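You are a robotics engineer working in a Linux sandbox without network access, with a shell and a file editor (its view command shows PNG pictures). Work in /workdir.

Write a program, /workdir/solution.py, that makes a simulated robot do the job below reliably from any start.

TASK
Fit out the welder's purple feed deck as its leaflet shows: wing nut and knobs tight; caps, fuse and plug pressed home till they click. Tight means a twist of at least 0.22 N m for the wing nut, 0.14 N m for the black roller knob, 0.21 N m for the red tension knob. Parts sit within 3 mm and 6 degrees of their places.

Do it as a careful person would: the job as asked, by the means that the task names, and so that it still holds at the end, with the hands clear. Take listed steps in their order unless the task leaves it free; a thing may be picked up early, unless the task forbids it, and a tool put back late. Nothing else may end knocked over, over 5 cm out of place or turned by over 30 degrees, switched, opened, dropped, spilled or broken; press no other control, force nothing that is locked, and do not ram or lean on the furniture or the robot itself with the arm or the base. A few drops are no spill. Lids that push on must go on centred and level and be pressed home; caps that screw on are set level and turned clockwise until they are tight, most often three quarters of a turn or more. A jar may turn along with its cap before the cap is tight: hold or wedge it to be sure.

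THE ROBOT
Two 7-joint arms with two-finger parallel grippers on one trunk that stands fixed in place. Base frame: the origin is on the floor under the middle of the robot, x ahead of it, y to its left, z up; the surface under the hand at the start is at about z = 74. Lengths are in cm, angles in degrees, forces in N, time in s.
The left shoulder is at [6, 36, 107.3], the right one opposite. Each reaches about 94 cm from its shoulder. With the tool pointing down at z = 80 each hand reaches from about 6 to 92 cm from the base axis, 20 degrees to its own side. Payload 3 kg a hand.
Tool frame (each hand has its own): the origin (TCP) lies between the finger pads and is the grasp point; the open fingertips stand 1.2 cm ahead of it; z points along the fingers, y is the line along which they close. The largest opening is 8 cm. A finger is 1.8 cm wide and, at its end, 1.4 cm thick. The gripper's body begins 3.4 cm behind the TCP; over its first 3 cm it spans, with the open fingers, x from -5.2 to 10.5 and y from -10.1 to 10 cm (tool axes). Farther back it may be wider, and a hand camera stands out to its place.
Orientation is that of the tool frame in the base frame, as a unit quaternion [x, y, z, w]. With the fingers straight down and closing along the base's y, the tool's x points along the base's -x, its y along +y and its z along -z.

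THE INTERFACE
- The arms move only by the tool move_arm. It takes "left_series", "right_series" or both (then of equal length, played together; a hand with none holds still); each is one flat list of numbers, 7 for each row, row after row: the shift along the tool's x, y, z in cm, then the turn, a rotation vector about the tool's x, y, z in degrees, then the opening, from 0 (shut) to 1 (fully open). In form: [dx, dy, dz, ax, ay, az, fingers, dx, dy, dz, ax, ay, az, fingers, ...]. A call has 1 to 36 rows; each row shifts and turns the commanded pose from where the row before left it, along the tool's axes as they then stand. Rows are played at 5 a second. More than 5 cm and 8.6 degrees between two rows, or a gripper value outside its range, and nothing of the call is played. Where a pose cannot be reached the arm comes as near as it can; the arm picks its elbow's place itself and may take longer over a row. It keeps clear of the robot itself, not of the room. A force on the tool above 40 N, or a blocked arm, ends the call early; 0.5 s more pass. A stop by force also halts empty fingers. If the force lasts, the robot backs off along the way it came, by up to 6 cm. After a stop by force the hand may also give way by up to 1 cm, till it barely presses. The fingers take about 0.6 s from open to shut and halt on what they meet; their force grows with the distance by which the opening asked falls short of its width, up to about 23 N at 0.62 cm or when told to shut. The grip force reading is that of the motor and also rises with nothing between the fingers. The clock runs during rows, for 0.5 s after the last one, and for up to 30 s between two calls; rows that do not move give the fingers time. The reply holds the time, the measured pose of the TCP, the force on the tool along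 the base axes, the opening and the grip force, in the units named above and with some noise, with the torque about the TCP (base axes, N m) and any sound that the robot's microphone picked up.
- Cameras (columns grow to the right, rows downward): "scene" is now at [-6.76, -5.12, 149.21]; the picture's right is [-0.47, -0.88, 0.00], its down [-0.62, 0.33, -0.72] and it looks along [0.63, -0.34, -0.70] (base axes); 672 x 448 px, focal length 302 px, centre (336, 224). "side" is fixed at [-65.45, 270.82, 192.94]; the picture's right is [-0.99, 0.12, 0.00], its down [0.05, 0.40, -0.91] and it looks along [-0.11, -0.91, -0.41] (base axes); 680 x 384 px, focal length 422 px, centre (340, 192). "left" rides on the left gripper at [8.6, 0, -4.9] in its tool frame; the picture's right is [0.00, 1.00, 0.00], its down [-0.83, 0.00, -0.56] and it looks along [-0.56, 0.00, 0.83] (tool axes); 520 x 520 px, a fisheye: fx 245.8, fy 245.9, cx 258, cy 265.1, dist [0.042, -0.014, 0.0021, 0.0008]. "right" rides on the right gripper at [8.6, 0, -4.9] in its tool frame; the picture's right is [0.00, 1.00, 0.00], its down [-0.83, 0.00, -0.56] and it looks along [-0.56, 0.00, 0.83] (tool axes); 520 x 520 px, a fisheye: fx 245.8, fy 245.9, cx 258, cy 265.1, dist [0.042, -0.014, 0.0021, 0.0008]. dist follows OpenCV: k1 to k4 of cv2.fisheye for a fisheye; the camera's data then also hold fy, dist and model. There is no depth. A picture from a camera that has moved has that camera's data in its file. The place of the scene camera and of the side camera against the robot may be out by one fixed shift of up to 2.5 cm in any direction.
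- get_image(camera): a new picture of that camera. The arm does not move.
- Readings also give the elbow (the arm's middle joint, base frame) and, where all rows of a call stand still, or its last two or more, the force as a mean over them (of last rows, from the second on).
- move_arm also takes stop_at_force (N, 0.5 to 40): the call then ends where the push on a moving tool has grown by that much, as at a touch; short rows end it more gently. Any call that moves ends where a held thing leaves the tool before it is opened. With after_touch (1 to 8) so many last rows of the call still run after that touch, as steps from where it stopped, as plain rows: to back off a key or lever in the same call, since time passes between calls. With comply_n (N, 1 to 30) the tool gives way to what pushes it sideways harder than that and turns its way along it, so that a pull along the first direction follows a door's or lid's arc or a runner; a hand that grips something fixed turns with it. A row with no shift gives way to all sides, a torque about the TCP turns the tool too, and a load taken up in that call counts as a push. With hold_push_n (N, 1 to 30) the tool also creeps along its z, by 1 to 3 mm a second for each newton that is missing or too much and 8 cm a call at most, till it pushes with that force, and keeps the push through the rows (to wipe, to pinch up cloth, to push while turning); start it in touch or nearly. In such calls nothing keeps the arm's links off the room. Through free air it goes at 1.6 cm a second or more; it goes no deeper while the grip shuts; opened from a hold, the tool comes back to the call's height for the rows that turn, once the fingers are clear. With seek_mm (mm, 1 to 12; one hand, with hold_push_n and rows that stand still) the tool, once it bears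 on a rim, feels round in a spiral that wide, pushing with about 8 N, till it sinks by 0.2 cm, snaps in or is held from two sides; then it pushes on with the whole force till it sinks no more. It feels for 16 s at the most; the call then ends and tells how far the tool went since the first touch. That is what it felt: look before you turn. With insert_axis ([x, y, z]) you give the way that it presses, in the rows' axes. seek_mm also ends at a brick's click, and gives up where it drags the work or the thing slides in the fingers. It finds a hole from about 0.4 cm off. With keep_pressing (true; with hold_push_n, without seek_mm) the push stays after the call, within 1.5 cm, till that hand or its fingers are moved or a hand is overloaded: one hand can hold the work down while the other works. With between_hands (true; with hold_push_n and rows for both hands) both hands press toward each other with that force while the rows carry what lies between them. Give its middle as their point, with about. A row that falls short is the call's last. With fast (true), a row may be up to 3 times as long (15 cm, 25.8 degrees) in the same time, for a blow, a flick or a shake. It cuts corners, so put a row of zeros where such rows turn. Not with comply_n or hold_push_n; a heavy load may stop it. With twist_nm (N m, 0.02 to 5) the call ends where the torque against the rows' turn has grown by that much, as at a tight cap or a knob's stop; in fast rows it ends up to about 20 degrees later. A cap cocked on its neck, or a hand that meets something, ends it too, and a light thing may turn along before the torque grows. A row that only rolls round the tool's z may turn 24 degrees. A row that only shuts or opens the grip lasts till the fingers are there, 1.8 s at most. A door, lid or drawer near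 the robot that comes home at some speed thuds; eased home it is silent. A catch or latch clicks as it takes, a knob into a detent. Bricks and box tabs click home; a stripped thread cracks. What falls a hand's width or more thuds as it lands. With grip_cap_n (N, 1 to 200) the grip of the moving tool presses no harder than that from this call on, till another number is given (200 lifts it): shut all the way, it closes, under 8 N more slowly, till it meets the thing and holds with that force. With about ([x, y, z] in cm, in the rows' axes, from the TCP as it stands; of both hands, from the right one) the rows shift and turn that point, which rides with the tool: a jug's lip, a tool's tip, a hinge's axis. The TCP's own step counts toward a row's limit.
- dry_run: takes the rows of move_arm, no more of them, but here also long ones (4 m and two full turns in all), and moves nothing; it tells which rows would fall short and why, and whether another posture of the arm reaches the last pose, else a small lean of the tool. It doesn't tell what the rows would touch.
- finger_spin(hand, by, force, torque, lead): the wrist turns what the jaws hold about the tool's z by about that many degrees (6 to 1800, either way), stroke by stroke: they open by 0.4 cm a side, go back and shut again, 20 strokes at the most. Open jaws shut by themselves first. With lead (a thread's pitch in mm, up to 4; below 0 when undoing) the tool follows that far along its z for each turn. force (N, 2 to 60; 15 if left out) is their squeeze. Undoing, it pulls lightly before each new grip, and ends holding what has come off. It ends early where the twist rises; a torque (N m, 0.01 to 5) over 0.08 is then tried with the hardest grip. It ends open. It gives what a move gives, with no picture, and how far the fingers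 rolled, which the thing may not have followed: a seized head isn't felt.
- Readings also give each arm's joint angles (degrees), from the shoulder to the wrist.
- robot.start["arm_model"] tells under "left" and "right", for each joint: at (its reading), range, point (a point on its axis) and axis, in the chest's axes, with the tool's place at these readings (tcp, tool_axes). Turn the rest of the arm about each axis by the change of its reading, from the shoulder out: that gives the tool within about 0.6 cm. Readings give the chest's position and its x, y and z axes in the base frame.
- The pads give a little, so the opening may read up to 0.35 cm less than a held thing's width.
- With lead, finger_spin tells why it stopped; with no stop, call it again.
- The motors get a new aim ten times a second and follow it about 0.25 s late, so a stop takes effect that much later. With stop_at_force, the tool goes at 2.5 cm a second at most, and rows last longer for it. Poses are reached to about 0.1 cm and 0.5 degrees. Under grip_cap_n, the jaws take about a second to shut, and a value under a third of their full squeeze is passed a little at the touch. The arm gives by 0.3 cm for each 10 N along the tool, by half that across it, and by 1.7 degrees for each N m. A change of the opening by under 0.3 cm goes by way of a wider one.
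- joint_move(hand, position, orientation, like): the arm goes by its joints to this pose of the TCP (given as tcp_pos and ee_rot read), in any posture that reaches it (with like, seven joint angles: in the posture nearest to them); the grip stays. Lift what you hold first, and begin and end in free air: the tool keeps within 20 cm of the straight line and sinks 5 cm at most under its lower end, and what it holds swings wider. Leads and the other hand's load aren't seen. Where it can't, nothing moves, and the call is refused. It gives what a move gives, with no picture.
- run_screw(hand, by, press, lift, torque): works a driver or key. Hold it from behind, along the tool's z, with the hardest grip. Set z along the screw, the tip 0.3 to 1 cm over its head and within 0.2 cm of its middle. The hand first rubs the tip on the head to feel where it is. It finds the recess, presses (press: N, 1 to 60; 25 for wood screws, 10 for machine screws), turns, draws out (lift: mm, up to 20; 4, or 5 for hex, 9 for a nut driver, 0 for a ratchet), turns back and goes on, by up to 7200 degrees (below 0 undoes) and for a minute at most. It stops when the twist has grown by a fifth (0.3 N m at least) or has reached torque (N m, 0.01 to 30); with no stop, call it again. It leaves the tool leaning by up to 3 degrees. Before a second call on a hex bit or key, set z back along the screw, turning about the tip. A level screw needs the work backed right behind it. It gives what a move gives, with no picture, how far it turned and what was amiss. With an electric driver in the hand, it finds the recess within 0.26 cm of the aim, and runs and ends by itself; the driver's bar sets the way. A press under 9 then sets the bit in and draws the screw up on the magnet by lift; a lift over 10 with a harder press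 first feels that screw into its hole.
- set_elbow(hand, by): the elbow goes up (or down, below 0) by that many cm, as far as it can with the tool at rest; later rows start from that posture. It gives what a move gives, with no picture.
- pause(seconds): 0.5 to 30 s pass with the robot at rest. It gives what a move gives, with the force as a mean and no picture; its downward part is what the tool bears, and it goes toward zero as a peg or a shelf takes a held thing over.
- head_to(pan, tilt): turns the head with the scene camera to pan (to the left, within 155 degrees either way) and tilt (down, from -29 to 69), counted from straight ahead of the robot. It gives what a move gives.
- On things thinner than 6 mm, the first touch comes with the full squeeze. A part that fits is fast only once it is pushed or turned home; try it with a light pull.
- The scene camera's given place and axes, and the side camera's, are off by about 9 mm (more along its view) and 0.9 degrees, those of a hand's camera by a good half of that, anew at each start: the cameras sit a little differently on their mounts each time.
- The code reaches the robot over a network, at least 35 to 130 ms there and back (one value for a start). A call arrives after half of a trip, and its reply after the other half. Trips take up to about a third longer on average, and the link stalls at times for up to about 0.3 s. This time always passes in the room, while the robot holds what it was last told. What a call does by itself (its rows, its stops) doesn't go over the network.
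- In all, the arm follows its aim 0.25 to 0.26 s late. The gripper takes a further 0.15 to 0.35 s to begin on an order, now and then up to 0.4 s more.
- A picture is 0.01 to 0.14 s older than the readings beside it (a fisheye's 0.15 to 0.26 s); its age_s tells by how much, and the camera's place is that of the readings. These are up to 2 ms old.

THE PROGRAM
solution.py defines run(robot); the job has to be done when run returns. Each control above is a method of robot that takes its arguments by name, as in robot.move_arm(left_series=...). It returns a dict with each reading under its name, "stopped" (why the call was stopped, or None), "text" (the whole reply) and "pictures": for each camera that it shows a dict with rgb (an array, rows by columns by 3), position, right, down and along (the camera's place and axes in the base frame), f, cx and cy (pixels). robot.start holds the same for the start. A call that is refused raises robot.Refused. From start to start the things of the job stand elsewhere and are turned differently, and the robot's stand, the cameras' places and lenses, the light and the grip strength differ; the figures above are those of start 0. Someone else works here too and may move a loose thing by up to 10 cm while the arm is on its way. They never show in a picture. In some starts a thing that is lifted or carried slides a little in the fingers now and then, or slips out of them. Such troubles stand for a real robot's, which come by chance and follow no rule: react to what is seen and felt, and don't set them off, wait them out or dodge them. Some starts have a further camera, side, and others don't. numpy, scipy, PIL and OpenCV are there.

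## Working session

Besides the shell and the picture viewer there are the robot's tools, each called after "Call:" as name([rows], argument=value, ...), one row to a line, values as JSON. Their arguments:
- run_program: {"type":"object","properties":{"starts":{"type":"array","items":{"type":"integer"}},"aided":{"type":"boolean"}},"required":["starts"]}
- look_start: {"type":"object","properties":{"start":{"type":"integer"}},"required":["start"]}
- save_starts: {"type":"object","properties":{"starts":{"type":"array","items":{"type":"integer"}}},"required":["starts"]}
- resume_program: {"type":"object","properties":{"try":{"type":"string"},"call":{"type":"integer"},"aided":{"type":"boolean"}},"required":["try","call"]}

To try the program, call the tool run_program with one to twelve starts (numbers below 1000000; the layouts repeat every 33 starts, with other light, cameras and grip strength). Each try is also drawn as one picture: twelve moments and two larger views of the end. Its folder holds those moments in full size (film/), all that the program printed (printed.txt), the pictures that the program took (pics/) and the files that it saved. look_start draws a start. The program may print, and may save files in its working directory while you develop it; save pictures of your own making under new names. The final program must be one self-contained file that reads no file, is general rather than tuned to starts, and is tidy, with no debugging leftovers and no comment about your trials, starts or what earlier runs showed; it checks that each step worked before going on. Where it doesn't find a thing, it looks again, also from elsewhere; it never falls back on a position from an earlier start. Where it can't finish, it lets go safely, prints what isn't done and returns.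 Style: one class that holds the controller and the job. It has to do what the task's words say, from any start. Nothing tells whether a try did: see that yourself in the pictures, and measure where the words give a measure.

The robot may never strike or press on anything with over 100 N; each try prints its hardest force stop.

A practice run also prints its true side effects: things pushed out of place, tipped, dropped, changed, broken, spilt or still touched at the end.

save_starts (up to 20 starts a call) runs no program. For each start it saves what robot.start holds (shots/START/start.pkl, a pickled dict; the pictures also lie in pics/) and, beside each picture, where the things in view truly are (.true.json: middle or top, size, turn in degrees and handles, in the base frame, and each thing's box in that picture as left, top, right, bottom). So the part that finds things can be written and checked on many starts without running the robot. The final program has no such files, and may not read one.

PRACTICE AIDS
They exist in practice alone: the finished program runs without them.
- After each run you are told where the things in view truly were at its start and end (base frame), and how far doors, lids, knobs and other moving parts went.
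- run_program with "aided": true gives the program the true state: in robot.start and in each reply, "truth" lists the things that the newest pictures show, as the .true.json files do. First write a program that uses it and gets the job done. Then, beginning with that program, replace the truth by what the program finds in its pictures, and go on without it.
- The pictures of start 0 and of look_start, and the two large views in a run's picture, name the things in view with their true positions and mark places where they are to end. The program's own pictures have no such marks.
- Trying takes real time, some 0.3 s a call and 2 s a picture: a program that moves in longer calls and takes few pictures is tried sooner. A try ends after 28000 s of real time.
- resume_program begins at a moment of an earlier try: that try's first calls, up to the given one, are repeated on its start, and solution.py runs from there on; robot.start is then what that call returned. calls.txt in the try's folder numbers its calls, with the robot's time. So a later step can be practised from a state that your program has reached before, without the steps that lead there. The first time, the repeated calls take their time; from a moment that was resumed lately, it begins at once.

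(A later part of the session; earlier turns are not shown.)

```bash
cd /workdir; cat src/57_searching.py src/45_finding.py
```

```text
    # ---- Finding the parts ----

    def chart(self, views, centre, length, width):
        """A chart of the table round a point, with the level tops of the deck, the cradle and the fitted spool."""
        floors = [(DECK[index], self.on_deck()) for index in (0, 2, 3)]
        if "cradle" in self.things:
            floors += [(piece, self.things["cradle"]["pose"]) for piece in CRADLE[:2]]
        if "spool" in self.mounted:
            floors.append((PARTS["spool"]["solids"][3], self.on_deck() @ PARTS["spool"]["seat"]))
        centre = shift(*centre[:2], TABLE) @ turn(z=yaw_of(self.on_deck()))
        return make_chart(views, centre, length, width, floors, self.covers(centre[:3, 3], reach=length))

    def is_taken(self, spec, pose):
        """Whether a thing at this pose would be inside a known one, or off the table."""
        points = np.vstack([inner_points(spec["solids"][0], pose), carry(pose, [piece["middle"] for piece in spec["solids"]])])
        return self.slack(np.c_[points, np.zeros(len(points))], ["cradle", *self.vague()]) < -0.25 \
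            or (inverse(self.on_deck()) @ pose)[0, 3] < TABLE_FRONT

    def sightings(self, chart, spec, places, wary=False, leaning=False):
        """Yields, for each place on the chart, the pose that a thing has if it is there, with its merit and a rank."""
        for score, poses in sorted(places, key=lambda place: -place[0]):
            if all(self.is_taken(spec, pose) for pose in poses):
                continue
            middle = carry(poses[0], spec["middle"])
            covers = self.covers(middle)
            views = nearest_views([layer["view"] for layer in chart["layers"]], middle, covers)
            if leaning:
                pose, share = locate_leaning(spec, poses[0], views, covers)
            else:
                pose, share = locate(spec["solids"], poses, 1.6 if spec["radius"] > 4 else 0.8, views, covers)
            merit = share * min(1.0, hue_share(spec, pose, views, covers) / 0.55) * min(1.0, len(views) / 2)
            merit *= (not self.is_taken(spec, pose)) * (agreement(spec, pose, views, covers) if wary else 1.0)
            edges = sum(len(drawn_edges(view, spec["solids"], pose, covers)[0]) for view in views)
            self.note("   sight", (inverse(self.on_deck()) @ pose)[:3, 3], round(tilt_of(pose)), share, merit, score, edges, level=1)  #dev
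            yield {"pose": pose, "merit": merit, "score": score, "rank": merit + 0.25 * score + 0.2 * np.log(edges + 1)}

    def sight(self, chart, spec, rests, count=16):
        """The pose on the chart that a thing most likely has, and its merit."""
        best = None, 0.0
        places = [place for rest in rests for place in likely_places(chart, spec, rest)]
        for sighting in itertools.islice(self.sightings(chart, spec, places), count):
            if sighting["merit"] > best[1]:
                best = sighting["pose"], sighting["merit"]
            if best[1] > SURE:
                break
        return best

    def note_part(self, name, pose):
        """Notes where a part rests. Of the spool's two faces, the one toward the robot is to go up."""
        if name == "spool" and pose[0, 2] > 0.1:
            pose = pose @ shift(z=PARTS[name]["height"]) @ turn(y=180)
        self.add_thing(name, PARTS[name]["solids"], pose)

    def find_cradle(self, views):
        """Places the cradle in which the spool stands."""
        middle = carry(self.things["spool"]["pose"], PARTS["spool"]["middle"])
        axis, covers = self.things["spool"]["pose"][:3, 2], self.covers(middle)
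        poses = [shift(*middle[:2], TABLE) @ turn(z=np.degrees(np.arctan2(axis[1], axis[0])) + side + yaw) @ shift(-2.9, 0.4)
                 for side in (0, 180) for yaw in (-3, 0, 3)]
        pose, share = locate(CRADLE, poses, 1.4, nearest_views(views, middle + 5.5 * UP, covers, 8), covers)
        self.note("cradle", (inverse(self.on_deck()) @ pose)[:3, 3], yaw_of(pose) - yaw_of(self.on_deck()), share)  #dev
        if share > 0.4:
            self.add_thing("cradle", CRADLE, pose)

    def find_parts(self, views):
        """Places the parts that the pictures show, the plainest first, and notes all else as clutter."""
        chart = self.chart(views, self.on_deck(2, 5)[:3, 3], 80, 94)
        missing = sorted(PARTS, key=lambda name: (name != "spool", -PARTS[name]["radius"] - 9 * np.linalg.norm(PARTS[name]["hue"])))
        for least in (SURE, LIKELY):
            for name in list(missing):
                rest = resting_poses(PARTS[name])[name == "spool"]
                heights = [CRADLE[0]["high"]] if name == "spool" else [0.0, CRADLE[1]["high"]][:1 + ("washer" in name)]
                pose, merit = self.sight(chart, PARTS[name], [shift(z=height) @ rest for height in heights])
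                self.note("FOUND", name, merit, pose is not None and self.true_miss(name, pose))  #dev
                if merit > least or merit > LIKELY and np.linalg.norm(PARTS[name]["hue"]) > 0.3:
                    self.note_part(name, pose)
                    missing.remove(name)
                    if name == "spool":
                        self.find_cradle(views)
                elif pose is not None:
                    self.last_seen[name] = carry(pose, PARTS[name]["middle"])
        pose, merit = self.sight(chart, HOLDER, [np.eye(4)], count=4)
        self.note("holder", merit, pose is not None and (inverse(self.on_deck()) @ pose)[:3, 3])  #dev
        if merit > LIKELY:
            self.add_thing("holder", HOLDER["solids"], pose)
        del self.things["unseen"]
        chart = self.chart(views, self.on_deck(2, 5)[:3, 3], 80, 94)
        known = [(thing["solids"], thing["pose"]) for name, thing in self.things.items() if name != "table"]
        for number, block in enumerate(clutter(chart, known)):
            self.add_thing(f"clutter {number}", [block], chart["corner"])

    def look_round(self, point, distance, count):
        """Pictures of a point from several sides."""
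        views = []
        for hand in sorted(HANDS, key=lambda hand: hand == ("left" if (inverse(self.on_deck()) @ [*point, 1])[1] < 20 else "right")):
            while len(views) < count:
                view = self.look_at(hand, point, distance, steep=65 if views else 85, unlike=views)
                if view is None:
                    break
                views.append(view)
        return views

    def search(self, name):
        """Looks for a part where it was last seen and then all over the table, in any pose.
        If it is nowhere to be made out for sure, the best guess has to do."""
        self.checkpoint("lost " + name + str(self.robot.count))  #dev
        last, guess = self.last_seen.get(name, self.on_deck(-12)[:3, 3]), (None, 0.35)
        steps = [(self.search_round, last, 0), (self.search_post, (self.on_deck() @ PARTS[name]["seat"])[:3, 3], -2),
                 (self.search_plates, self.on_deck(-1.5, -7.5, 6)[:3, 3], 18),
                 *((self.search_round, self.on_deck(x, y)[:3, 3], 0) for x in (-22, 0, 18) for y in (-28, -8, 10, 28))]
        for step, spot, _ in sorted(steps, key=lambda step: np.hypot(*(step[1] - last)[:2]) + step[2]):
            guess = max(guess, step(name, spot), key=lambda sighting: sighting[1])
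            self.laid.pop(name, None)
            if guess[1] > LIKELY:
                break
        if guess[0] is None:
            raise Failure(f"the {name} is not to be found")
        self.note_part(name, guess[0])

    def best_sighting(self, name, views, place, size, everywhere=False):
        """The most likely pose of a part that lies anyhow within a square round the place; and its merit."""
        spec, rests = PARTS[name], resting_poses(PARTS[name])
        if name == "spool":
            rests.append(shift(z=CRADLE[0]["high"]) @ rests[1])
        chart, laid = self.chart(views, place, size, size), self.laid.get(name, np.zeros(3))
        places = [(score, [pose for pose in poses if pose[:3, 2] @ laid > -0.3])
                  for rest in rests for score, poses in likely_places(chart, spec, rest, everywhere)]
        found = list(itertools.islice(self.sightings(chart, spec, places, wary=True), None if everywhere else 20))
        best = max(found, key=lambda sighting: sighting["rank"], default={"pose": None, "merit": 0.0})
        if best["merit"] < 0.62:
            plainest = sorted(found, key=lambda sighting: -sighting["merit"] - sighting["score"])[:3]
            least = max(0.35 + 0.25 * (size < 20), best["merit"] + 0.12)
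            for sighting in self.sightings(chart, spec, [(0, [seen["pose"]]) for seen in plainest], wary=True, leaning=True):
                if sighting["merit"] > max(least, best["merit"]):
                    best = sighting
        return best["pose"], best["merit"]

    def search_round(self, name, spot, first=(19, 44, False)):
        """Looks for a part within a hand's length of a spot, and more closely at what may be it.
        Returns its pose and that pose's merit."""
        spec = PARTS[name]
        place = self.chart([], spot, 0, 0)["points"][0, 0] + UP
        for distance, size, everywhere in (first, (13, 14, False), (13, 14, False)):
            views = self.look_round(place, distance + spec["radius"], 2 + (size < 20))
            pose, merit = self.best_sighting(name, views, place, size, everywhere) if views else (None, 0.0)
            self.note("SEARCH", name, place - self.on_deck()[:3, 3], distance, merit, pose is not None and (round(tilt_of(pose)), self.true_miss(name, pose)), self.true(name))  #dev
            if merit < 0.25:
                break
            near, plain = np.linalg.norm(carry(pose, spec["middle"]) - place) < 3, tilt_of(pose) < 10 and merit > SURE
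            if near and (size < 20 or plain) or everywhere and merit > LIKELY:
                return pose, merit
            place = carry(pose, spec["middle"])
        return None, 0.0

    def search_plates(self, name, spot):
        """The same for the deck's black plates, against which a dark part shows by its edges alone."""
        return self.search_round(name, spot, first=(14, 14, True))

    def search_post(self, name, spot):
        """The same for the part's own post or socket."""
        spec, seat = PARTS[name], self.on_deck() @ PARTS[name]["seat"]
        views = self.look_round(spot + spec["height"] * UP, 13 + spec["radius"], 3)
        height, merit = self.height_on_post(name, seat, views)
        self.note("POST", name, height, merit, self.true(name))  #dev
        return shift(z=height) @ seat, merit * (merit > LIKELY)

    def above_seat(self, name):
        """How far above its seat a part is known to sit; infinite if it is not on its post."""
        seat = self.on_deck() @ PARTS[name]["seat"]
        off = carry(self.things[name]["pose"], PARTS[name]["middle"]) - carry(seat, PARTS[name]["middle"])
        return off[2] if np.hypot(*off[:2]) < 0.3 and off[2] > -0.2 else np.inf

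    def height_on_post(self, name, seat, views):
        """How far above its seat the pictures show a part, and how well it fits there."""
        spec, covers = PARTS[name], self.covers(seat[:3, 3], but=(name,))
        yaws = np.arange(0, spec["period"] or 1, 10) if spec["fixing"] == "screw" else [0]
        options = [(shift(z=height) @ seat @ turn(z=yaw)) for height in np.arange(0, spec["travel"] + 0.5, 0.1) for yaw in yaws]
        pose = max(options, key=lambda pose: edge_scores(spec["solids"], pose, np.zeros((1, 3)), views, covers)[0])
        pose, share = fit_edges(spec["solids"], pose, views, [0.04, 0.04, 0.04, 0, 0, 3], (3, 2, 1.5), covers)
        return pose[2, 3] - seat[2, 3], share * min(1.0, hue_share(spec, pose, views, covers) / 0.55)


# ---- Finding things: by the spots where the pictures differ from the plain surface that should be there. ----

CELL = 0.25
SURE, LIKELY = 0.7, 0.5


def make_chart(views, centre, length, width, floors, covers):
    """Lays the pictures out on the table and on the floors (solid, pose) that stand on it."""
    points = ground_grid(centre, length, width, CELL)
    surfaces = np.zeros(points.shape[:2], int)
    for number, (piece, pose) in enumerate(floors, 1):
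        normals, offsets = piece["planes"]
        on = (carry(inverse(pose), points) @ normals[:-2].T < offsets[:-2]).all(-1)
        points[on, 2], surfaces[on] = pose[2, 3] + piece["high"], number
    layers = []
    for view in views:
        colours, seen = unwarp(view, points + 0.04 * UP, covers)
        toward = view["camera"][:3, 3] - points
        seen &= toward[..., 2] > 0.4 * np.linalg.norm(toward, axis=-1)
        logs = log_colours(colours)
        layers.append({"view": view, "odd": oddness(logs, seen, surfaces), "hue": logs[..., 1:] - view["balance"][0]})
    return {"points": points, "corner": centre @ shift(-length / 2, -width / 2), "layers": layers}


def oddness(logs, seen, surfaces):
    """How unlike its surroundings on the same surface each spot is, from 0 to 1; NaN out of sight."""
    rest = np.zeros_like(logs)
    for surface in np.unique(surfaces[seen]):
        on = seen & (surfaces == surface)
        rest[on] = logs[on] - np.median(logs[on], 0)
    rest[..., 0] -= (cv2.medianBlur(np.clip(128 + 100 * rest[..., 0], 0, 255).astype(np.uint8), 41) - np.float32(128)) / 100
    light = np.maximum(rest[..., 0] / 0.5, -rest[..., 0] / 1.3)
    odd = np.sqrt(light ** 2 + (rest[..., 1] ** 2 + rest[..., 2] ** 2) / (0.17 + 3.5 * np.exp(-logs[..., 0])) ** 2)
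    return np.where(seen, np.clip(1.6 * odd - 0.6, 0, 1), np.nan).astype(np.float32)


def likeness(hues, hue):
    return np.exp(-0.5 * np.sum((hues - hue) ** 2, -1) / (0.08 + 0.18 * np.linalg.norm(hue)) ** 2)


def chart_slice(chart, height, hue=None):
    """For each picture, how odd (and of that hue) it is at that height over each spot of the chart."""
    slices = []
    for layer in chart["layers"]:
        x, y, z = carry(inverse(chart["corner"]), layer["view"]["camera"][:3, 3])
        scale = z / max(z - height, 1.0)
        image = layer["odd"] if hue is None else layer["odd"] * likeness(layer["hue"], hue).astype(np.float32)
        slices.append(cv2.warpAffine(image, np.array([[scale, 0, y / CELL * (1 - scale)], [0, scale, x / CELL * (1 - scale)]]),
                                     image.shape[::-1], flags=cv2.WARP_INVERSE_MAP, borderValue=np.nan))
    return np.array(slices)


def footprint(solids, pose):
    """A filter that tells how much more of something there is under the thing than round it."""
    half = int(max(np.abs(carry(pose, piece["corners"])[:, :2]).max() for piece in solids) / CELL) + 5
    inside = np.zeros((2 * half + 1, 2 * half + 1), np.uint8)
    for piece in solids:
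        corners = np.round(16 * (carry(pose, piece["corners"])[:, 1::-1] / CELL + half)).astype(np.int32)
        cv2.fillConvexPoly(inside, cv2.convexHull(corners), 1, shift=4)
    away = ndimage.distance_transform_edt(inside == 0)
    around = (away > 1.5) & (away < 4.5)
    return (inside / inside.sum() - 0.6 * around / around.sum()).astype(np.float32)


def likely_places(chart, spec, rest, everywhere=False):
    """The spots where the part may lie in that resting pose: how likely each is, and the poses that it may have there."""
    seen = np.nan_to_num(known_mean(chart_slice(chart, carry(rest, spec["middle"])[2], spec["hue"]), 0))
    period = spec["period"] if tilt_of(rest) % 179 < 1 else 360
    poses = [turn(z=yaw) @ rest for yaw in np.arange(0, period or 1, 10 if spec["radius"] > 4 else 15)]
    maps = np.array([cv2.filter2D(np.float32(seen), -1, footprint(spec["solids"], pose)) for pose in poses])
    best, places = maps.max(0), []
    peaks = (best == ndimage.maximum_filter(best, 9)) & (best > 0.1)
    peaks[4::6, 4::6] |= everywhere
    for row, column in np.argwhere(peaks):
        place, scores = shift(*chart["points"][row, column]) @ turn(z=yaw_of(chart["corner"])), maps[:, row, column]
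        least = -1 if everywhere else 0.7 * scores.max()
        places.append((max(scores.max(), 0.0), [place @ pose for pose, score in zip(poses, scores) if score > least]))
    return places


def grain(view):
    """The strength and direction of the picture's edges, as products of its slopes."""
    if "grain" not in view:
        dx, dy = (cv2.Sobel(np.sqrt(view["soft"]), -1, *order, scale=0.125) for order in ((1, 0), (0, 1)))
        view["grain"] = cv2.GaussianBlur(np.dstack([(dx * dx).sum(2), (dx * dy).sum(2), (dy * dy).sum(2)]), (0, 0), 0.5)
    return view["grain"]


def edge_scores(solids, pose, offsets, views, covers, power=1.0):
    """For each offset of the thing, how well its edges run along those of the pictures; 1 at best.
    A power under 1 also rewards their number."""
    total, count = np.zeros(len(offsets)), 10
    for view in views:
        _, pixels, along = drawn_edges(view, solids, pose, covers)
        if len(pixels):
            middle = carry(pose, solids[0]["middle"])
            moves = np.subtract(*(project(view["lens"], view["camera"], point) for point in (middle + offsets, middle)))
            xx, xy, yy = np.moveaxis(sample(grain(view), pixels + moves[:, None]), -1, 0)
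            lengthwise = xx * along[:, 0] ** 2 + 2 * xy * along[:, 0] * along[:, 1] + yy * along[:, 1] ** 2
            lengthwise, across = np.sqrt(np.abs([lengthwise, xx + yy - lengthwise]))
            total += ((across - lengthwise) / (across + lengthwise + 0.3)).sum(1)
            count += len(pixels)
    return total / count ** power


def inner_points(piece, pose):
    arms = piece["corners"] - piece["middle"]
    return carry(pose, piece["middle"] + arms * np.maximum(1 - 0.23 / arms.max(0), 0))


def hue_share(spec, pose, views, covers):
    """How much of the part's place in the pictures has its hue."""
    found = [np.zeros(1)]
    for view in views:
        colours, seen = unwarp(view, inner_points(spec["solids"][0], pose), covers)
        found.append(likeness(log_colours(colours[seen])[:, 1:] - view["balance"][0], spec["hue"]))
    return np.concatenate(found).mean()


def agreement(spec, pose, views, covers):
    """Less than 1 if one of the pictures does not bear out that a thing has this pose, or if they show little of it."""
    points = np.vstack([inner_points(piece, pose) for piece in spec["solids"]])
    worst = min((edge_scores(spec["solids"], pose, np.zeros((1, 3)), [view], covers)[0] for view in views), default=0.0)
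    shown = max((in_sight(view, points, covers).mean() for view in views), default=0.0)
    return np.prod(np.clip([0.3 + 4 * worst, shown / 0.7], 0, 1))


def nearest_views(views, point, covers, count=5):
    return sorted((view for view in views if in_sight(view, point[None], covers)[0]),
                  key=lambda view: np.linalg.norm(view["camera"][:3, 3] - point))[:count]


def locate(solids, poses, reach, views, covers):
    """The pose, within reach of one of those given, in which a resting thing fits the pictures best;
    and the share of its edges that match."""
    turns = len(poses) > 1
    for reach in (reach, 0.2):
        offsets = ground_grid(np.eye(4), 2 * reach, 2 * reach, min(0.2, reach / 2)).reshape(-1, 3)
        scores = np.array([edge_scores(solids, pose, offsets, views, covers, power=0.6) for pose in poses])
        index, place = np.unravel_index(scores.argmax(), scores.shape)
        pose = shift(*offsets[place]) @ poses[index]
        middle = carry(pose, solids[0]["middle"])
        poses = [turn_at(middle, z=yaw) @ pose for yaw in ((-5, 0, 5) if turns else (0,))]
    return fit_edges(solids, pose, views, [0.3, 0.3, 0, 0, 0, 8 * turns], (4, 3, 2, 1.5), covers, axes=shift(*middle))


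def locate_leaning(spec, pose, views, covers):
    """The same for a part that may lean on something, about where it would rest at the pose."""
    middle, floor = carry(pose, spec["middle"]), carry(pose, spec["corners"])[:, 2].min()
    offsets = np.array(list(itertools.product(np.arange(-0.9, 1, 0.3), np.arange(-0.9, 1, 0.3), (-0.6, -0.3, 0, 0.3, 0.6))))
    starts = []
    for tip in itertools.chain(circle(12)[::4], circle(26)[::2], circle(42)[::2]):
        start = turn_at(middle, *tip) @ pose
        start = shift(z=floor - carry(start, spec["corners"])[:, 2].min()) @ start
        scores = edge_scores(spec["solids"], start, offsets, views, covers)
        starts.append((scores.max(), shift(*offsets[scores.argmax()]) @ start))
    fits = [fit_edges(spec["solids"], start, views, [0.3, 0.3, 0.3, 8, 8, 8], (8, 5, 3, 2, 1.5), covers,
                      axes=shift(*carry(start, spec["middle"]))) for _, start in sorted(starts, key=lambda start: -start[0])[:3]]
    return max(fits, key=lambda fit: fit[1])


def clutter(chart, known):
    """Yields blocks, in the frame of the chart's corner, round whatever stands on it apart from the known things
    (solids, pose). Small things are taken to be as tall as the parts, large ones as the deck."""
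    odd = np.nan_to_num(known_mean(np.array([layer["odd"] for layer in chart["layers"]]), 0, least=2))
    under = np.zeros(odd.shape, np.uint8)
    for solids, pose in known:
        for piece in solids:
            corners = carry(inverse(chart["corner"]) @ pose, piece["corners"])[:, 1::-1]
            cv2.fillConvexPoly(under, cv2.convexHull(np.round(corners / CELL).astype(np.int32)), 1)
    free = ndimage.distance_transform_edt(under == 0) * CELL > 1.0
    labels, _ = ndimage.label(ndimage.binary_opening(ndimage.binary_closing(odd > 0.35, iterations=2) & free, iterations=2))
    for label in range(1, labels.max() + 1):
        cells = np.argwhere(labels == label)
        if len(cells) * CELL ** 2 > 30:
            tiles = cells // int(10 / CELL) @ [100, 1]
            pieces, height = [cells[tiles == tile] for tile in np.unique(tiles)], 6.0
        else:
            pieces, height = [cells[odd[tuple(cells.T)] > 0.75]], 3.6
        for piece in pieces:
            if len(piece) > 12:
                (x, y), (length, width), angle = cv2.minAreaRect(np.float32(piece * CELL))
                yield solid(rectangle(length + CELL, width + CELL), 0, height, frame=shift(x, y) @ turn(z=angle), drawn="")
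```

```bash
cd /workdir; cat src/30_shapes.py src/40_vision.py
```

```text
# ---- The things of the job. Each frame has its origin under the thing's middle, z up. ----

TABLE = 74.0
DECK_TOP = 4.0
TABLE_FRONT = -36.5
SPINDLE, PIVOT, STUD, SHAFT = (0.5, 8.2), (2.8, -2.5), (2.8, -12.5), (-1.2, -7.5)
INLET, OUTLET, FUSE, PLUG = (0.3, -3.6), (0.3, -11.4), (-6.4, -3.8), (-6.4, -10.4)

DECK = [
    solid(rectangle(16.4, 28.4), 0, DECK_TOP, drawn="top", spacing=0.6),
    solid(rectangle(16.8, 28.8), 0, DECK_TOP - 0.3, drawn=""),
    solid(rectangle(8.2, 13.2, 0.5, -7.4), DECK_TOP, 5.2, spacing=0.35,
          holes=[rectangle(1.36, 2.06, *INLET), rectangle(1.36, 2.06, *OUTLET)]),
    solid(rectangle(3.0, 11.4, -6.4, -7.5), DECK_TOP, 5.4, spacing=0.35,
          holes=[rectangle(1.26, 1.66, *FUSE), circle(0.21, -6.4, -9.45), circle(0.21, -6.4, -11.35)]),
    solid(circle(1.5, *SPINDLE), DECK_TOP, 5.8, spacing=0.3),
    solid(circle(0.73, *SPINDLE), 5.8, 12.15, drawn="sides", spacing=0.3),
    solid(circle(0.4, *SPINDLE), 12.15, 13.15, drawn="top sides"),
    solid(circle(0.5, *PIVOT), 5.2, 7.0, drawn="top sides"),
    solid(circle(0.4, *STUD), 5.2, 6.9, drawn="top sides"),
    solid(circle(0.9, *SHAFT), 5.2, 5.95, drawn="top sides"),
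    solid(rectangle(1.0, 1.0, *SHAFT), 5.95, 7.05, drawn="top sides"),
    solid(circle(0.28, *SHAFT), 7.05, 7.8, drawn="top sides"),
    *(solid(circle(0.27, x, y), DECK_TOP - 0.1, DECK_TOP + 0.02, drawn="top")
      for x in (-7.4, 7.4) for y in (-13.4, 0.0, 13.4))]

CRADLE = [
    solid(rectangle(12.4, 15.5), 0, 0.6, drawn="top", spacing=0.4),
    solid(rectangle(1.8, 13.5, -3.4, 0.0), 0.6, 1.3, spacing=0.4),
    *(solid(rectangle(6.0, 0.8, 2.9, y), 0.6, 1.4, drawn="") for y in (-3.7, 2.9)),
    *(solid(circle(0.3, x, y), 0.55, 0.65, drawn="top") for x in (-5.4, 5.4) for y in (-6.95, 6.95))]


def ring(radius, height, bore, low=0.0, **options):
    return solid(circle(radius), low, height, [circle(bore)], **options)


def mouth(radius):
    """The rim of a bore in a part's underside."""
    return solid(circle(radius), 0.0, 0.01, drawn="foot")


def grip(width, z, yaw=0.0, x=0.0, y=0.0, roll=0.0, length=0.0):
    """A place to pinch a part. The fingers close along the y of its frame; length is that of flat faces."""
    return {"width": width, "length": length, "frame": shift(x, y, z) @ turn(z=yaw) @ turn(x=roll)}


def shape(solids, hue, period):
    """A thing to look for. Its first solid has the hue; it looks the same after a turn by period (0: round)."""
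    corners = np.vstack([piece["corners"] for piece in solids])
    return {"solids": solids, "hue": np.array(hue, np.float32), "period": period, "corners": corners,
            "height": corners[:, 2].max(), "middle": (corners.min(0) + corners.max(0)) / 2,
            "radius": np.hypot(*corners[:, :2].T).max()}


def part(solids, hue, period, grips, place, seat, entry, fixing="loose", yaw=0.0, torque=0.0, pitch=0.125, clear=0.0,
         two_sided=False):
    """Going onto the deck at place, a part's foot meets the post or socket at the height entry and ends at the height
    seat. One that is screwed on needs the torque, and the fingers pass round it with the opening clear."""
    return dict(shape(solids, hue, period), grips=grips, seat=shift(*place, seat) @ turn(z=yaw), travel=entry - seat,
                fixing=fixing, torque=torque, pitch=pitch, clear=clear, two_sided=two_sided)


def resting_poses(spec):
    """The poses in which a part can lie on a level surface, its middle over the origin; the upright one first."""
    weights = [cv2.contourArea(np.float32(piece["outline"])) * (piece["high"] - piece["low"]) for piece in spec["solids"]]
    centre = np.average([piece["middle"] for piece in spec["solids"]], 0, weights)
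    faces, poses = ConvexHull(spec["corners"]).equations, {}
    for *normal, offset in sorted(faces, key=lambda face: (round(face[2], 2), -face[0])):
        depth = -np.dot(normal, centre) - offset
        steady = normal[2] < -0.99 or depth < -3.1 * (faces @ [*centre, 1]).max()
        if steady and (faces @ [*(centre + depth * np.array(normal)), 1]).max() < 1e-3:
            slope, bearing = np.degrees([np.arccos(-normal[2]), np.arctan2(normal[1], normal[0])])
            bearing *= 1 < slope < 179 and spec["period"] > 0
            pose = turn(y=slope) @ turn(z=-bearing)
            key = (round((min(slope, 180 - slope) if spec["two_sided"] else slope) / 10),
                   round(abs(wrap(bearing, spec["period"] or 1)) / 45))
            poses.setdefault(key, shift(*-carry(pose, spec["middle"])[:2], -carry(pose, spec["corners"])[:, 2].min()) @ pose)
    return list(poses.values())


def off_upright(spec, pose):
    """By how many degrees a part is from standing as it has to be taken; the spool on its rim."""
    if spec is PARTS["spool"]:
        return abs(tilt_of(pose) - 90)
    return min(tilt_of(pose), 180 - tilt_of(pose)) if spec["two_sided"] else tilt_of(pose)


WING = [[0.75, 0.2], [1.46, 0.48], [2.28, 1.58], [2.1, 2.36], [1.41, 2.34], [0.75, 1.16]]
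GUIDE = [solid(rectangle(2.0, 1.3), 0, 3.3), solid(circle(0.3), -1.68, 1.68, frame=shift(z=2.68) @ turn(y=90))]
GUIDE_GRIPS = [grip(1.3, 2.7, length=2.4), grip(2.0, 1.3, 90), grip(3.36, 2.68, 90)]
PIN = (1.6, -7.5)

GREY = (0.01, -0.01)

# In the order of the leaflet.
PARTS = {
    "brake washer": part([ring(1.98, 0.4, 0.8)], (0.63, 0.08), 0, [grip(4.0, 0.4)], SPINDLE, 5.8, 12.15, two_sided=True),
    "spool": part([solid(circle(4.1), 1.8, 2.6, drawn=""), solid(circle(4.2), 0.28, 4.12, drawn="sides"),
                   ring(4.95, 0.28, 0.85, spacing=0.3), ring(4.95, 4.4, 0.85, low=4.12, spacing=0.3),
                   *(ring(radius, 4.41, 0.85, low=-0.01, drawn="top foot", spacing=0.3) for radius in (4.0, 2.0))],
                  (0.45, 0.42), 0, [grip(4.4, 2.2, x=3.2, roll=90)], SPINDLE, 6.2, 12.15),
    "spool washer": part([ring(1.78, 0.38, 0.8)], GREY, 0, [grip(3.6, 0.4)], SPINDLE, 10.6, 12.15, two_sided=True),
    "collar": part([ring(1.2, 1.36, 0.8)], GREY, 0, [grip(2.4, 1.05)], SPINDLE, 11.0, 12.15, two_sided=True),
    "wing nut": part([ring(0.83, 1.14, 0.44, low=0.27, drawn="top sides"), solid(circle(1.08), 0, 0.27, drawn="top"),
                      *(solid(WING, -0.24, 0.24, frame=turn(z=angle) @ turn(x=90)) for angle in (0, 180))],
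                     GREY, 180, [grip(1.66, 1.27), grip(4.5, 1.7, 90)], SPINDLE, 12.4, 13.15, "screw", torque=0.22, clear=5.6),
    "drive roller": part([solid(circle(1.5), 0, 1.18, [rectangle(1.07, 1.07)])], GREY, 90,
                         [grip(3.0, 0.85, yaw) for yaw in range(0, 90, 15)], SHAFT, 6.0, 7.05, two_sided=True),
    "black knob": part([ring(1.27, 1.8, 0.32, low=0.55), solid(circle(0.7), 0, 0.55), mouth(0.32)], GREY, 0,
                       [grip(2.6, 1.15)], SHAFT, 7.2, 7.8, "screw", torque=0.14, pitch=0.1),
    "inlet guide": part(GUIDE, (0.03, 0.03), 180, GUIDE_GRIPS, INLET, 4.0, 5.2, yaw=90),
    "outlet guide": part(GUIDE, (0.28, 0.7), 180, GUIDE_GRIPS, OUTLET, 4.0, 5.2, yaw=90),
    "pressure arm": part([solid(rectangle(12.2, 2.0), 0, 1.0, [circle(0.54, -5.0), circle(0.44, 5.0)], spacing=0.25),
                          solid(rectangle(2.38, 1.12, 0, -1.54), 0, 1.0),
                          solid(circle(0.4, 0, -1.2), 1.0, 2.65, drawn="top sides")], GREY, 360,
                         [grip(0.8, 1.85, 90, y=-1.2), grip(3.1, 0.8, y=-0.55, length=2.0),
                          *(grip(2.0, 0.8, x=x, length=2.0) for x in (-3.0, 3.0)),
                          *(grip(0.8, 1.85, yaw, y=-1.2) for yaw in range(-75, 76, 15))], (2.8, -7.5), 5.2, 7.0, yaw=-90),
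    "idler bearing": part([ring(1.2, 0.79, 0.43), ring(0.99, 0.8, 0.64, low=0.78, drawn="top")], GREY, 0,
                          [grip(2.4, 0.8)], PIN, 6.2, 7.9, two_sided=True),
    "green cap": part([solid(circle(0.85), 0, 1.28), mouth(0.53)], (-0.5, 0.47), 0,
                      [grip(1.7, 0.95)], PIVOT, 6.25, 7.0, "click"),
    "yellow cap": part([solid(circle(0.7), 0, 1.28), mouth(0.43)], (0.21, 1.05), 0,
                       [grip(1.4, 0.95)], PIN, 7.05, 7.9, "click"),
    "red knob": part([ring(1.37, 2.6, 0.43, low=0.5), solid(circle(0.8), 0, 0.5), mouth(0.43)], (0.97, 0.11), 0,
                     [grip(2.8, 2.0)], STUD, 6.2, 6.9, "screw", torque=0.21),
    "fuse": part([solid(rectangle(1.6, 1.2), 0, 1.6, drawn=""), solid(rectangle(1.6, 1.2), 0, 2.7),
                  solid(rectangle(1.2, 0.8), 2.7, 2.71, drawn="top")], (0.62, 0.92), 180,
                 [grip(1.2, 2.2, length=1.6), grip(1.6, 2.2, 90, length=1.2)], FUSE, 4.0, 5.4, "click", yaw=90),
    "plug": part([solid(rectangle(3.16, 1.33), 1.3, 3.54),
                  *(solid(circle(0.17, x), 0, 1.3, drawn="foot sides") for x in (-0.95, 0.95))], (-0.67, 0.0), 180,
                 [grip(1.4, 2.6, length=3.2), grip(3.2, 2.6, 90)], PLUG, 4.25, 5.55, "click", yaw=90)}

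LEAFLET = [solid(rectangle(32.2, 42.2, 16.1), -0.4, 0, frame=shift(z=0.5) @ turn(y=-57), drawn="top", spacing=1.0),
           solid([[0, 0], [20, 0], [17.5, 27]], -21.1, 21.1, frame=turn(x=90), drawn="")]
HOLDER = shape([solid(rectangle(2.8, 4.8), 0, 1.5, [circle(0.26, 0, y) for y in (-0.95, 0.95)])], (0.19, 0.29), 180)


# ---- Seeing. ----

def make_view(picture, tool, opening, mount, offset=np.zeros(3)):
    nominal = shift(*picture["position"] + offset)
    nominal[:3, :3] = Rotation.from_matrix(np.array([picture[axis] for axis in ("right", "down", "along")]).T).as_matrix()
    lens = {"dist": picture["dist"], "focal": np.array([picture["f"], picture["fy"]]),
            "centre": np.array([picture["cx"], picture["cy"]])}
    rgb = np.ascontiguousarray(picture["rgb"])
    jaws = [tool @ turn(z=angle) @ shift(y=opening / 2) for angle in (0, 180)]
    return {"rgb": rgb, "soft": cv2.GaussianBlur(rgb.astype(np.float32), (0, 0), 0.6), "lens": lens,
            "nominal": nominal, "camera": nominal @ nudge(mount), "tool": tool,
            "covers": [(GRIPPER_SOLIDS, tool), *((FINGER_SOLIDS, jaw) for jaw in jaws)]}


def in_sight(view, points, covers=()):
    """Which points lie in the picture and behind neither the hand nor one of the covers (solids, pose)."""
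    pixels = project(view["lens"], view["camera"], points)
    seen = ((pixels > 3) & (pixels < len(view["rgb"]) - 4)).all(1) & (np.hypot(*(pixels - view["lens"]["centre"]).T) < 267)
    for solids, pose in (*view["covers"], *covers):
        if seen.any():
            seen[seen] = ~hidden(solids, pose, view["camera"][:3, 3], points[seen], margin=0.0)
    return seen


def drawn_edges(view, solids, pose, covers):
    """The points, in the thing's frame, of its edges that are in sight; their pixels and directions in the picture."""
    edges = visible_edges(solids, pose, view["camera"][:3, 3])
    edges = edges[in_sight(view, carry(pose, edges[:, :3]), covers)]
    pixels, ahead = (project(view["lens"], view["camera"], carry(pose, edges[:, :3] + step * edges[:, 3:])) for step in (0, 0.01))
    return edges[:, :3], pixels, unit(ahead - pixels)


def find_edges(view, pixels, along, reach):
    """For each pixel of a model's edge: the edge's normal, how far off the picture has it, and a weight."""
    normals = np.c_[along[:, 1], -along[:, 0]]
    step = 0.25 if reach < 5 else 0.5
    half = int(0.5 / step)
    offsets = np.arange(-reach - 1, reach + 1.01, step)
    line = pixels[:, None] + offsets[:, None] * normals[:, None]
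    profile = sum(sample(view["soft"], line + k * along[:, None]) for k in (-1, 0, 1)) / 3
    slope = np.linalg.norm(profile[:, 2 * half:] - profile[:, :-2 * half], axis=2)
    offsets, inner = offsets[half:-half], slope[:, 1:-1]
    merit = np.sqrt(inner) * np.exp(-0.5 * (offsets[1:-1] / (0.6 * reach)) ** 2) \
        * ((inner >= slope[:, :-2]) & (inner > slope[:, 2:]))
    best = merit.argmax(1) + 1
    before, peak, after = (slope[np.arange(len(best)), best + k] for k in (-1, 0, 1))
    found = offsets[best] + step * np.clip(0.5 * (before - after) / np.minimum(before - 2 * peak + after, -1e-6), -1, 1)
    return normals, found, np.minimum(peak / 20, 1) * ((merit.max(1) > 0) & (peak > 4))


def fit_edges(solids, pose, views, spread, reaches, covers=(), mount=None, axes=None):
    """Moves a thing till its edges lie on those of the pictures.

    spread tells how uncertain the pose is, along and about its own axes or those of the pose axes. With mount,
    the camera's seat on the hand is fitted too, in place. Returns the pose and the share of the edges that match.
    """
    axes = pose if axes is None else axes
    start, within, moved = pose, inverse(axes) @ pose, np.zeros(6)
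    stiffness = 1 / np.square(np.r_[spread, [] if mount is None else [0.8] * 3 + [0.9] * 3] + 1e-6)
    steps = 1e-3 * np.eye(6)
    share = 0.0
    for reach in reaches:
        rates, misses, weights = [], [], []
        for view in views:
            points, pixels, along = drawn_edges(view, solids, pose, covers)
            if len(points) < 3:
                continue
            normals, miss, weight = find_edges(view, pixels, along, reach)
            trials = [(view["camera"], carry(axes @ nudge(moved + step) @ within, points)) for step in steps]
            if mount is not None:
                trials += [(view["nominal"] @ nudge(mount + step), carry(pose, points)) for step in steps]
            rates.append(np.transpose([((project(view["lens"], *trial) - pixels) * normals).sum(1) / 1e-3
                                       for trial in trials]))
            misses.append(miss)
            weights.append(weight)
        if not rates:
            return start, 0.0
        rate, miss, weight = np.vstack(rates), np.concatenate(misses), np.concatenate(weights)
        so_far = moved if mount is None else np.r_[moved, mount]
        change = np.zeros(len(so_far))
        for _ in range(6):
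            trust = weight / (1 + ((miss - rate @ change) / (0.25 * reach)) ** 2) / max(1.0, reach / 1.5) ** 2
            change = np.linalg.solve(rate.T @ (rate * trust[:, None]) + np.diag(stiffness),
                                     rate.T @ (trust * miss) - stiffness * so_far)
        moved += change[:6]
        pose = axes @ nudge(moved) @ within
        if mount is not None:
            mount += change[6:]
            for view in views:
                view["camera"] = view["nominal"] @ nudge(mount)
        share = np.mean((np.abs(miss - rate @ change) < 0.8) & (weight > 0))
    return pose, share


def ground_grid(pose, length, width, cell):
    """Points of a patch in the pose's x-y plane; rows run along x, columns along y."""
    xs, ys = (np.arange(-size / 2, size / 2 + 1e-6, cell) for size in (length, width))
    return carry(pose, np.stack([*np.meshgrid(xs, ys, indexing="ij"), np.zeros((len(xs), len(ys)))], -1))


def unwarp(view, points, covers=()):
    """The colours at an array of points, and which of them are in sight."""
    seen = in_sight(view, points.reshape(-1, 3), covers).reshape(points.shape[:-1])
    return sample(view["soft"], project(view["lens"], view["camera"], points)), seen


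def spot_deck(view):
    """The pose of the deck, by its pale top, dark plates and purple sides; None if the picture does not show it."""
    cell, best = 0.5, (None, -1.0)
    patch = ground_grid(np.eye(4), 21, 33, cell)
    flat = patch.reshape(-1, 3)
    top, dark = (clearance(solids, shift(z=-height), flat).reshape(patch.shape[:2]) < 0
                 for solids, height in ((DECK[:1], 2.0), (DECK[2:4], 4.6)))
    front = (patch[..., 0] < -8.3) & (np.abs(patch[..., 1]) < 14)
    pattern = np.dstack([np.where(dark, -1.0, np.where(top, 1.0, -0.3)), front * 2.0]).astype(np.float32)
    for yaw in range(-30, 31, 5):
        plane = shift(65, -20, TABLE + DECK_TOP + 0.4) @ turn(z=yaw)
        points = ground_grid(plane, 80, 110, cell)
        colours, seen = unwarp(view, points)
        logs = np.log(colours + 4)
        light = logs.mean(2)
        purple = np.minimum(logs[..., 0], logs[..., 2]) - logs[..., 1]
        image = np.dstack([light - np.median(light[seen]), 4 * np.clip(purple, 0, 0.4)]) * seen[..., None]
        scores = cv2.matchTemplate(image.astype(np.float32), pattern, cv2.TM_CCOEFF_NORMED)
        row, column = np.unravel_index(np.nan_to_num(scores).argmax(), scores.shape)
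        if scores[row, column] > best[1]:
            middle = points[row + pattern.shape[0] // 2, column + pattern.shape[1] // 2]
            best = shift(*middle[:2], TABLE) @ turn(z=yaw), scores[row, column]
    deck, share = fit_edges(DECK, best[0], [view], [2, 2, 0.5, 0.5, 0.5, 5], (10, 6, 4, 3, 2, 2))
    return shift(*deck[:2, 3], TABLE) @ turn(z=yaw_of(deck)) if best[1] > 0.4 and share > 0.5 else None


def log_colours(colours):
    """Brightness and two measures of hue that do not change with it."""
    logs = np.log(np.asarray(colours, np.float32) + 4)
    return np.stack([logs.mean(-1), logs[..., 0] - logs[..., 1], logs[..., 1] - logs[..., 2]], -1)


def balance(views, deck):
    """The hue of the deck's pale top and of the table round it, as this camera shows them."""
    hues = []
    for patch in (ground_grid(deck @ shift(0, 6, DECK_TOP), 14, 12, 1.0), ground_grid(deck @ shift(-17, -8), 14, 44, 1.0)):
        found = [unwarp(view, patch, [(DECK[4:6], deck)]) for view in views]
        hues.append(np.median(log_colours(np.vstack([colours[seen] for colours, seen in found])), 0)[1:])
    return hues


def brownness(view, points, covers=()):
    """How much the picture looks like the table at these points (1; grey is 0), NaN out of sight."""
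    colours, seen = unwarp(view, points, covers)
    white, brown = view["balance"]
    share = (log_colours(colours)[..., 1:] - white) @ (brown - white) / np.sum((brown - white) ** 2)
    return np.where(seen, np.clip(share, 0, 1), np.nan)


def known_mean(values, axis, least=1):
    """Mean of the values that are not NaN; NaN where fewer than least are."""
    count = np.sum(~np.isnan(values), axis)
    return np.where(count >= least, np.nansum(values, axis) / np.maximum(count, 1), np.nan)


def table_edge(views, start, breadth):
    """How far along the x of the start pose the table ends; None if it is not seen to."""
    cell, length = 0.2, 60.0
    points = ground_grid(start @ shift(length / 2), length, breadth, cell)[:, ::5]
    brown = known_mean(np.array([brownness(view, points) for view in views]), 0)
    profile = known_mean(brown, 1, least=4)
    reach = int(2.0 / cell)
    drop = known_mean(np.array([profile[reach - k:len(profile) - reach - k] - profile[reach + k:len(profile) - reach + k]
                                for k in range(1, reach + 1)]), 0, least=reach)
    if not (drop > 0.3).any():
        return None
    return (np.nanargmax(drop) + reach) * cell


def spot_leaflets(views, deck):
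    """Poses of the leaflets behind the deck, by the outline that their pale sheets have against the table."""
    across = np.linspace(-20, 20, 21)
    board = LEAFLET[0]["frame"]
    inner = [[0.8, y, 0] for y in across] + [[x, y, 0] for x in (1.5, 3, 4.5, 6, 7.5) for y in (-20.2, 20.2)]
    outer = [[-1.2, y, 0] for y in across] + [[x, y, 0] for x in (0, 1, 2, 3, 4) for y in (-22.6, 22.6)]
    points = np.vstack([carry(board, inner), outer])
    cell = 1.0
    places = ground_grid(deck @ shift(24, 30), 24, 120, cell)
    maps = {}
    best = np.full(places.shape[:2], -1.0), np.zeros(places.shape[:2])
    for height in set(np.round(points[:, 2])):
        field = ground_grid(deck @ shift(24, 30, height), 44, 170, 0.5)
        maps[height] = known_mean(np.array([brownness(view, field, [(DECK[1:3], deck)]) for view in views]), 0).astype(np.float32)
    local = carry(inverse(deck), places)
    for yaw in range(-14, 15, 2):
        offsets = carry(turn(z=yaw), points)
        brown = np.array([sample(maps[round(z)], np.stack([local[..., 1] + y + 55, local[..., 0] + x - 2], -1) * 2)
                          for x, y, z in offsets])
        contrast = np.nan_to_num(brown[len(inner):] - brown[:len(inner)], nan=0.25)
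        score = (contrast[:len(across)].mean(0) + contrast[len(across):].mean(0)) / 2
        best = np.maximum(score, best[0]), np.where(score > best[0], yaw, best[1])
    found = []
    for _ in range(2):
        row, column = np.unravel_index(best[0].argmax(), best[0].shape)
        found.append((deck @ shift(*local[row, column]) @ turn(z=best[1][row, column]), best[0][row, column]))
        best[0][:, max(0, column - 40):column + 40] = -1
    return found
```

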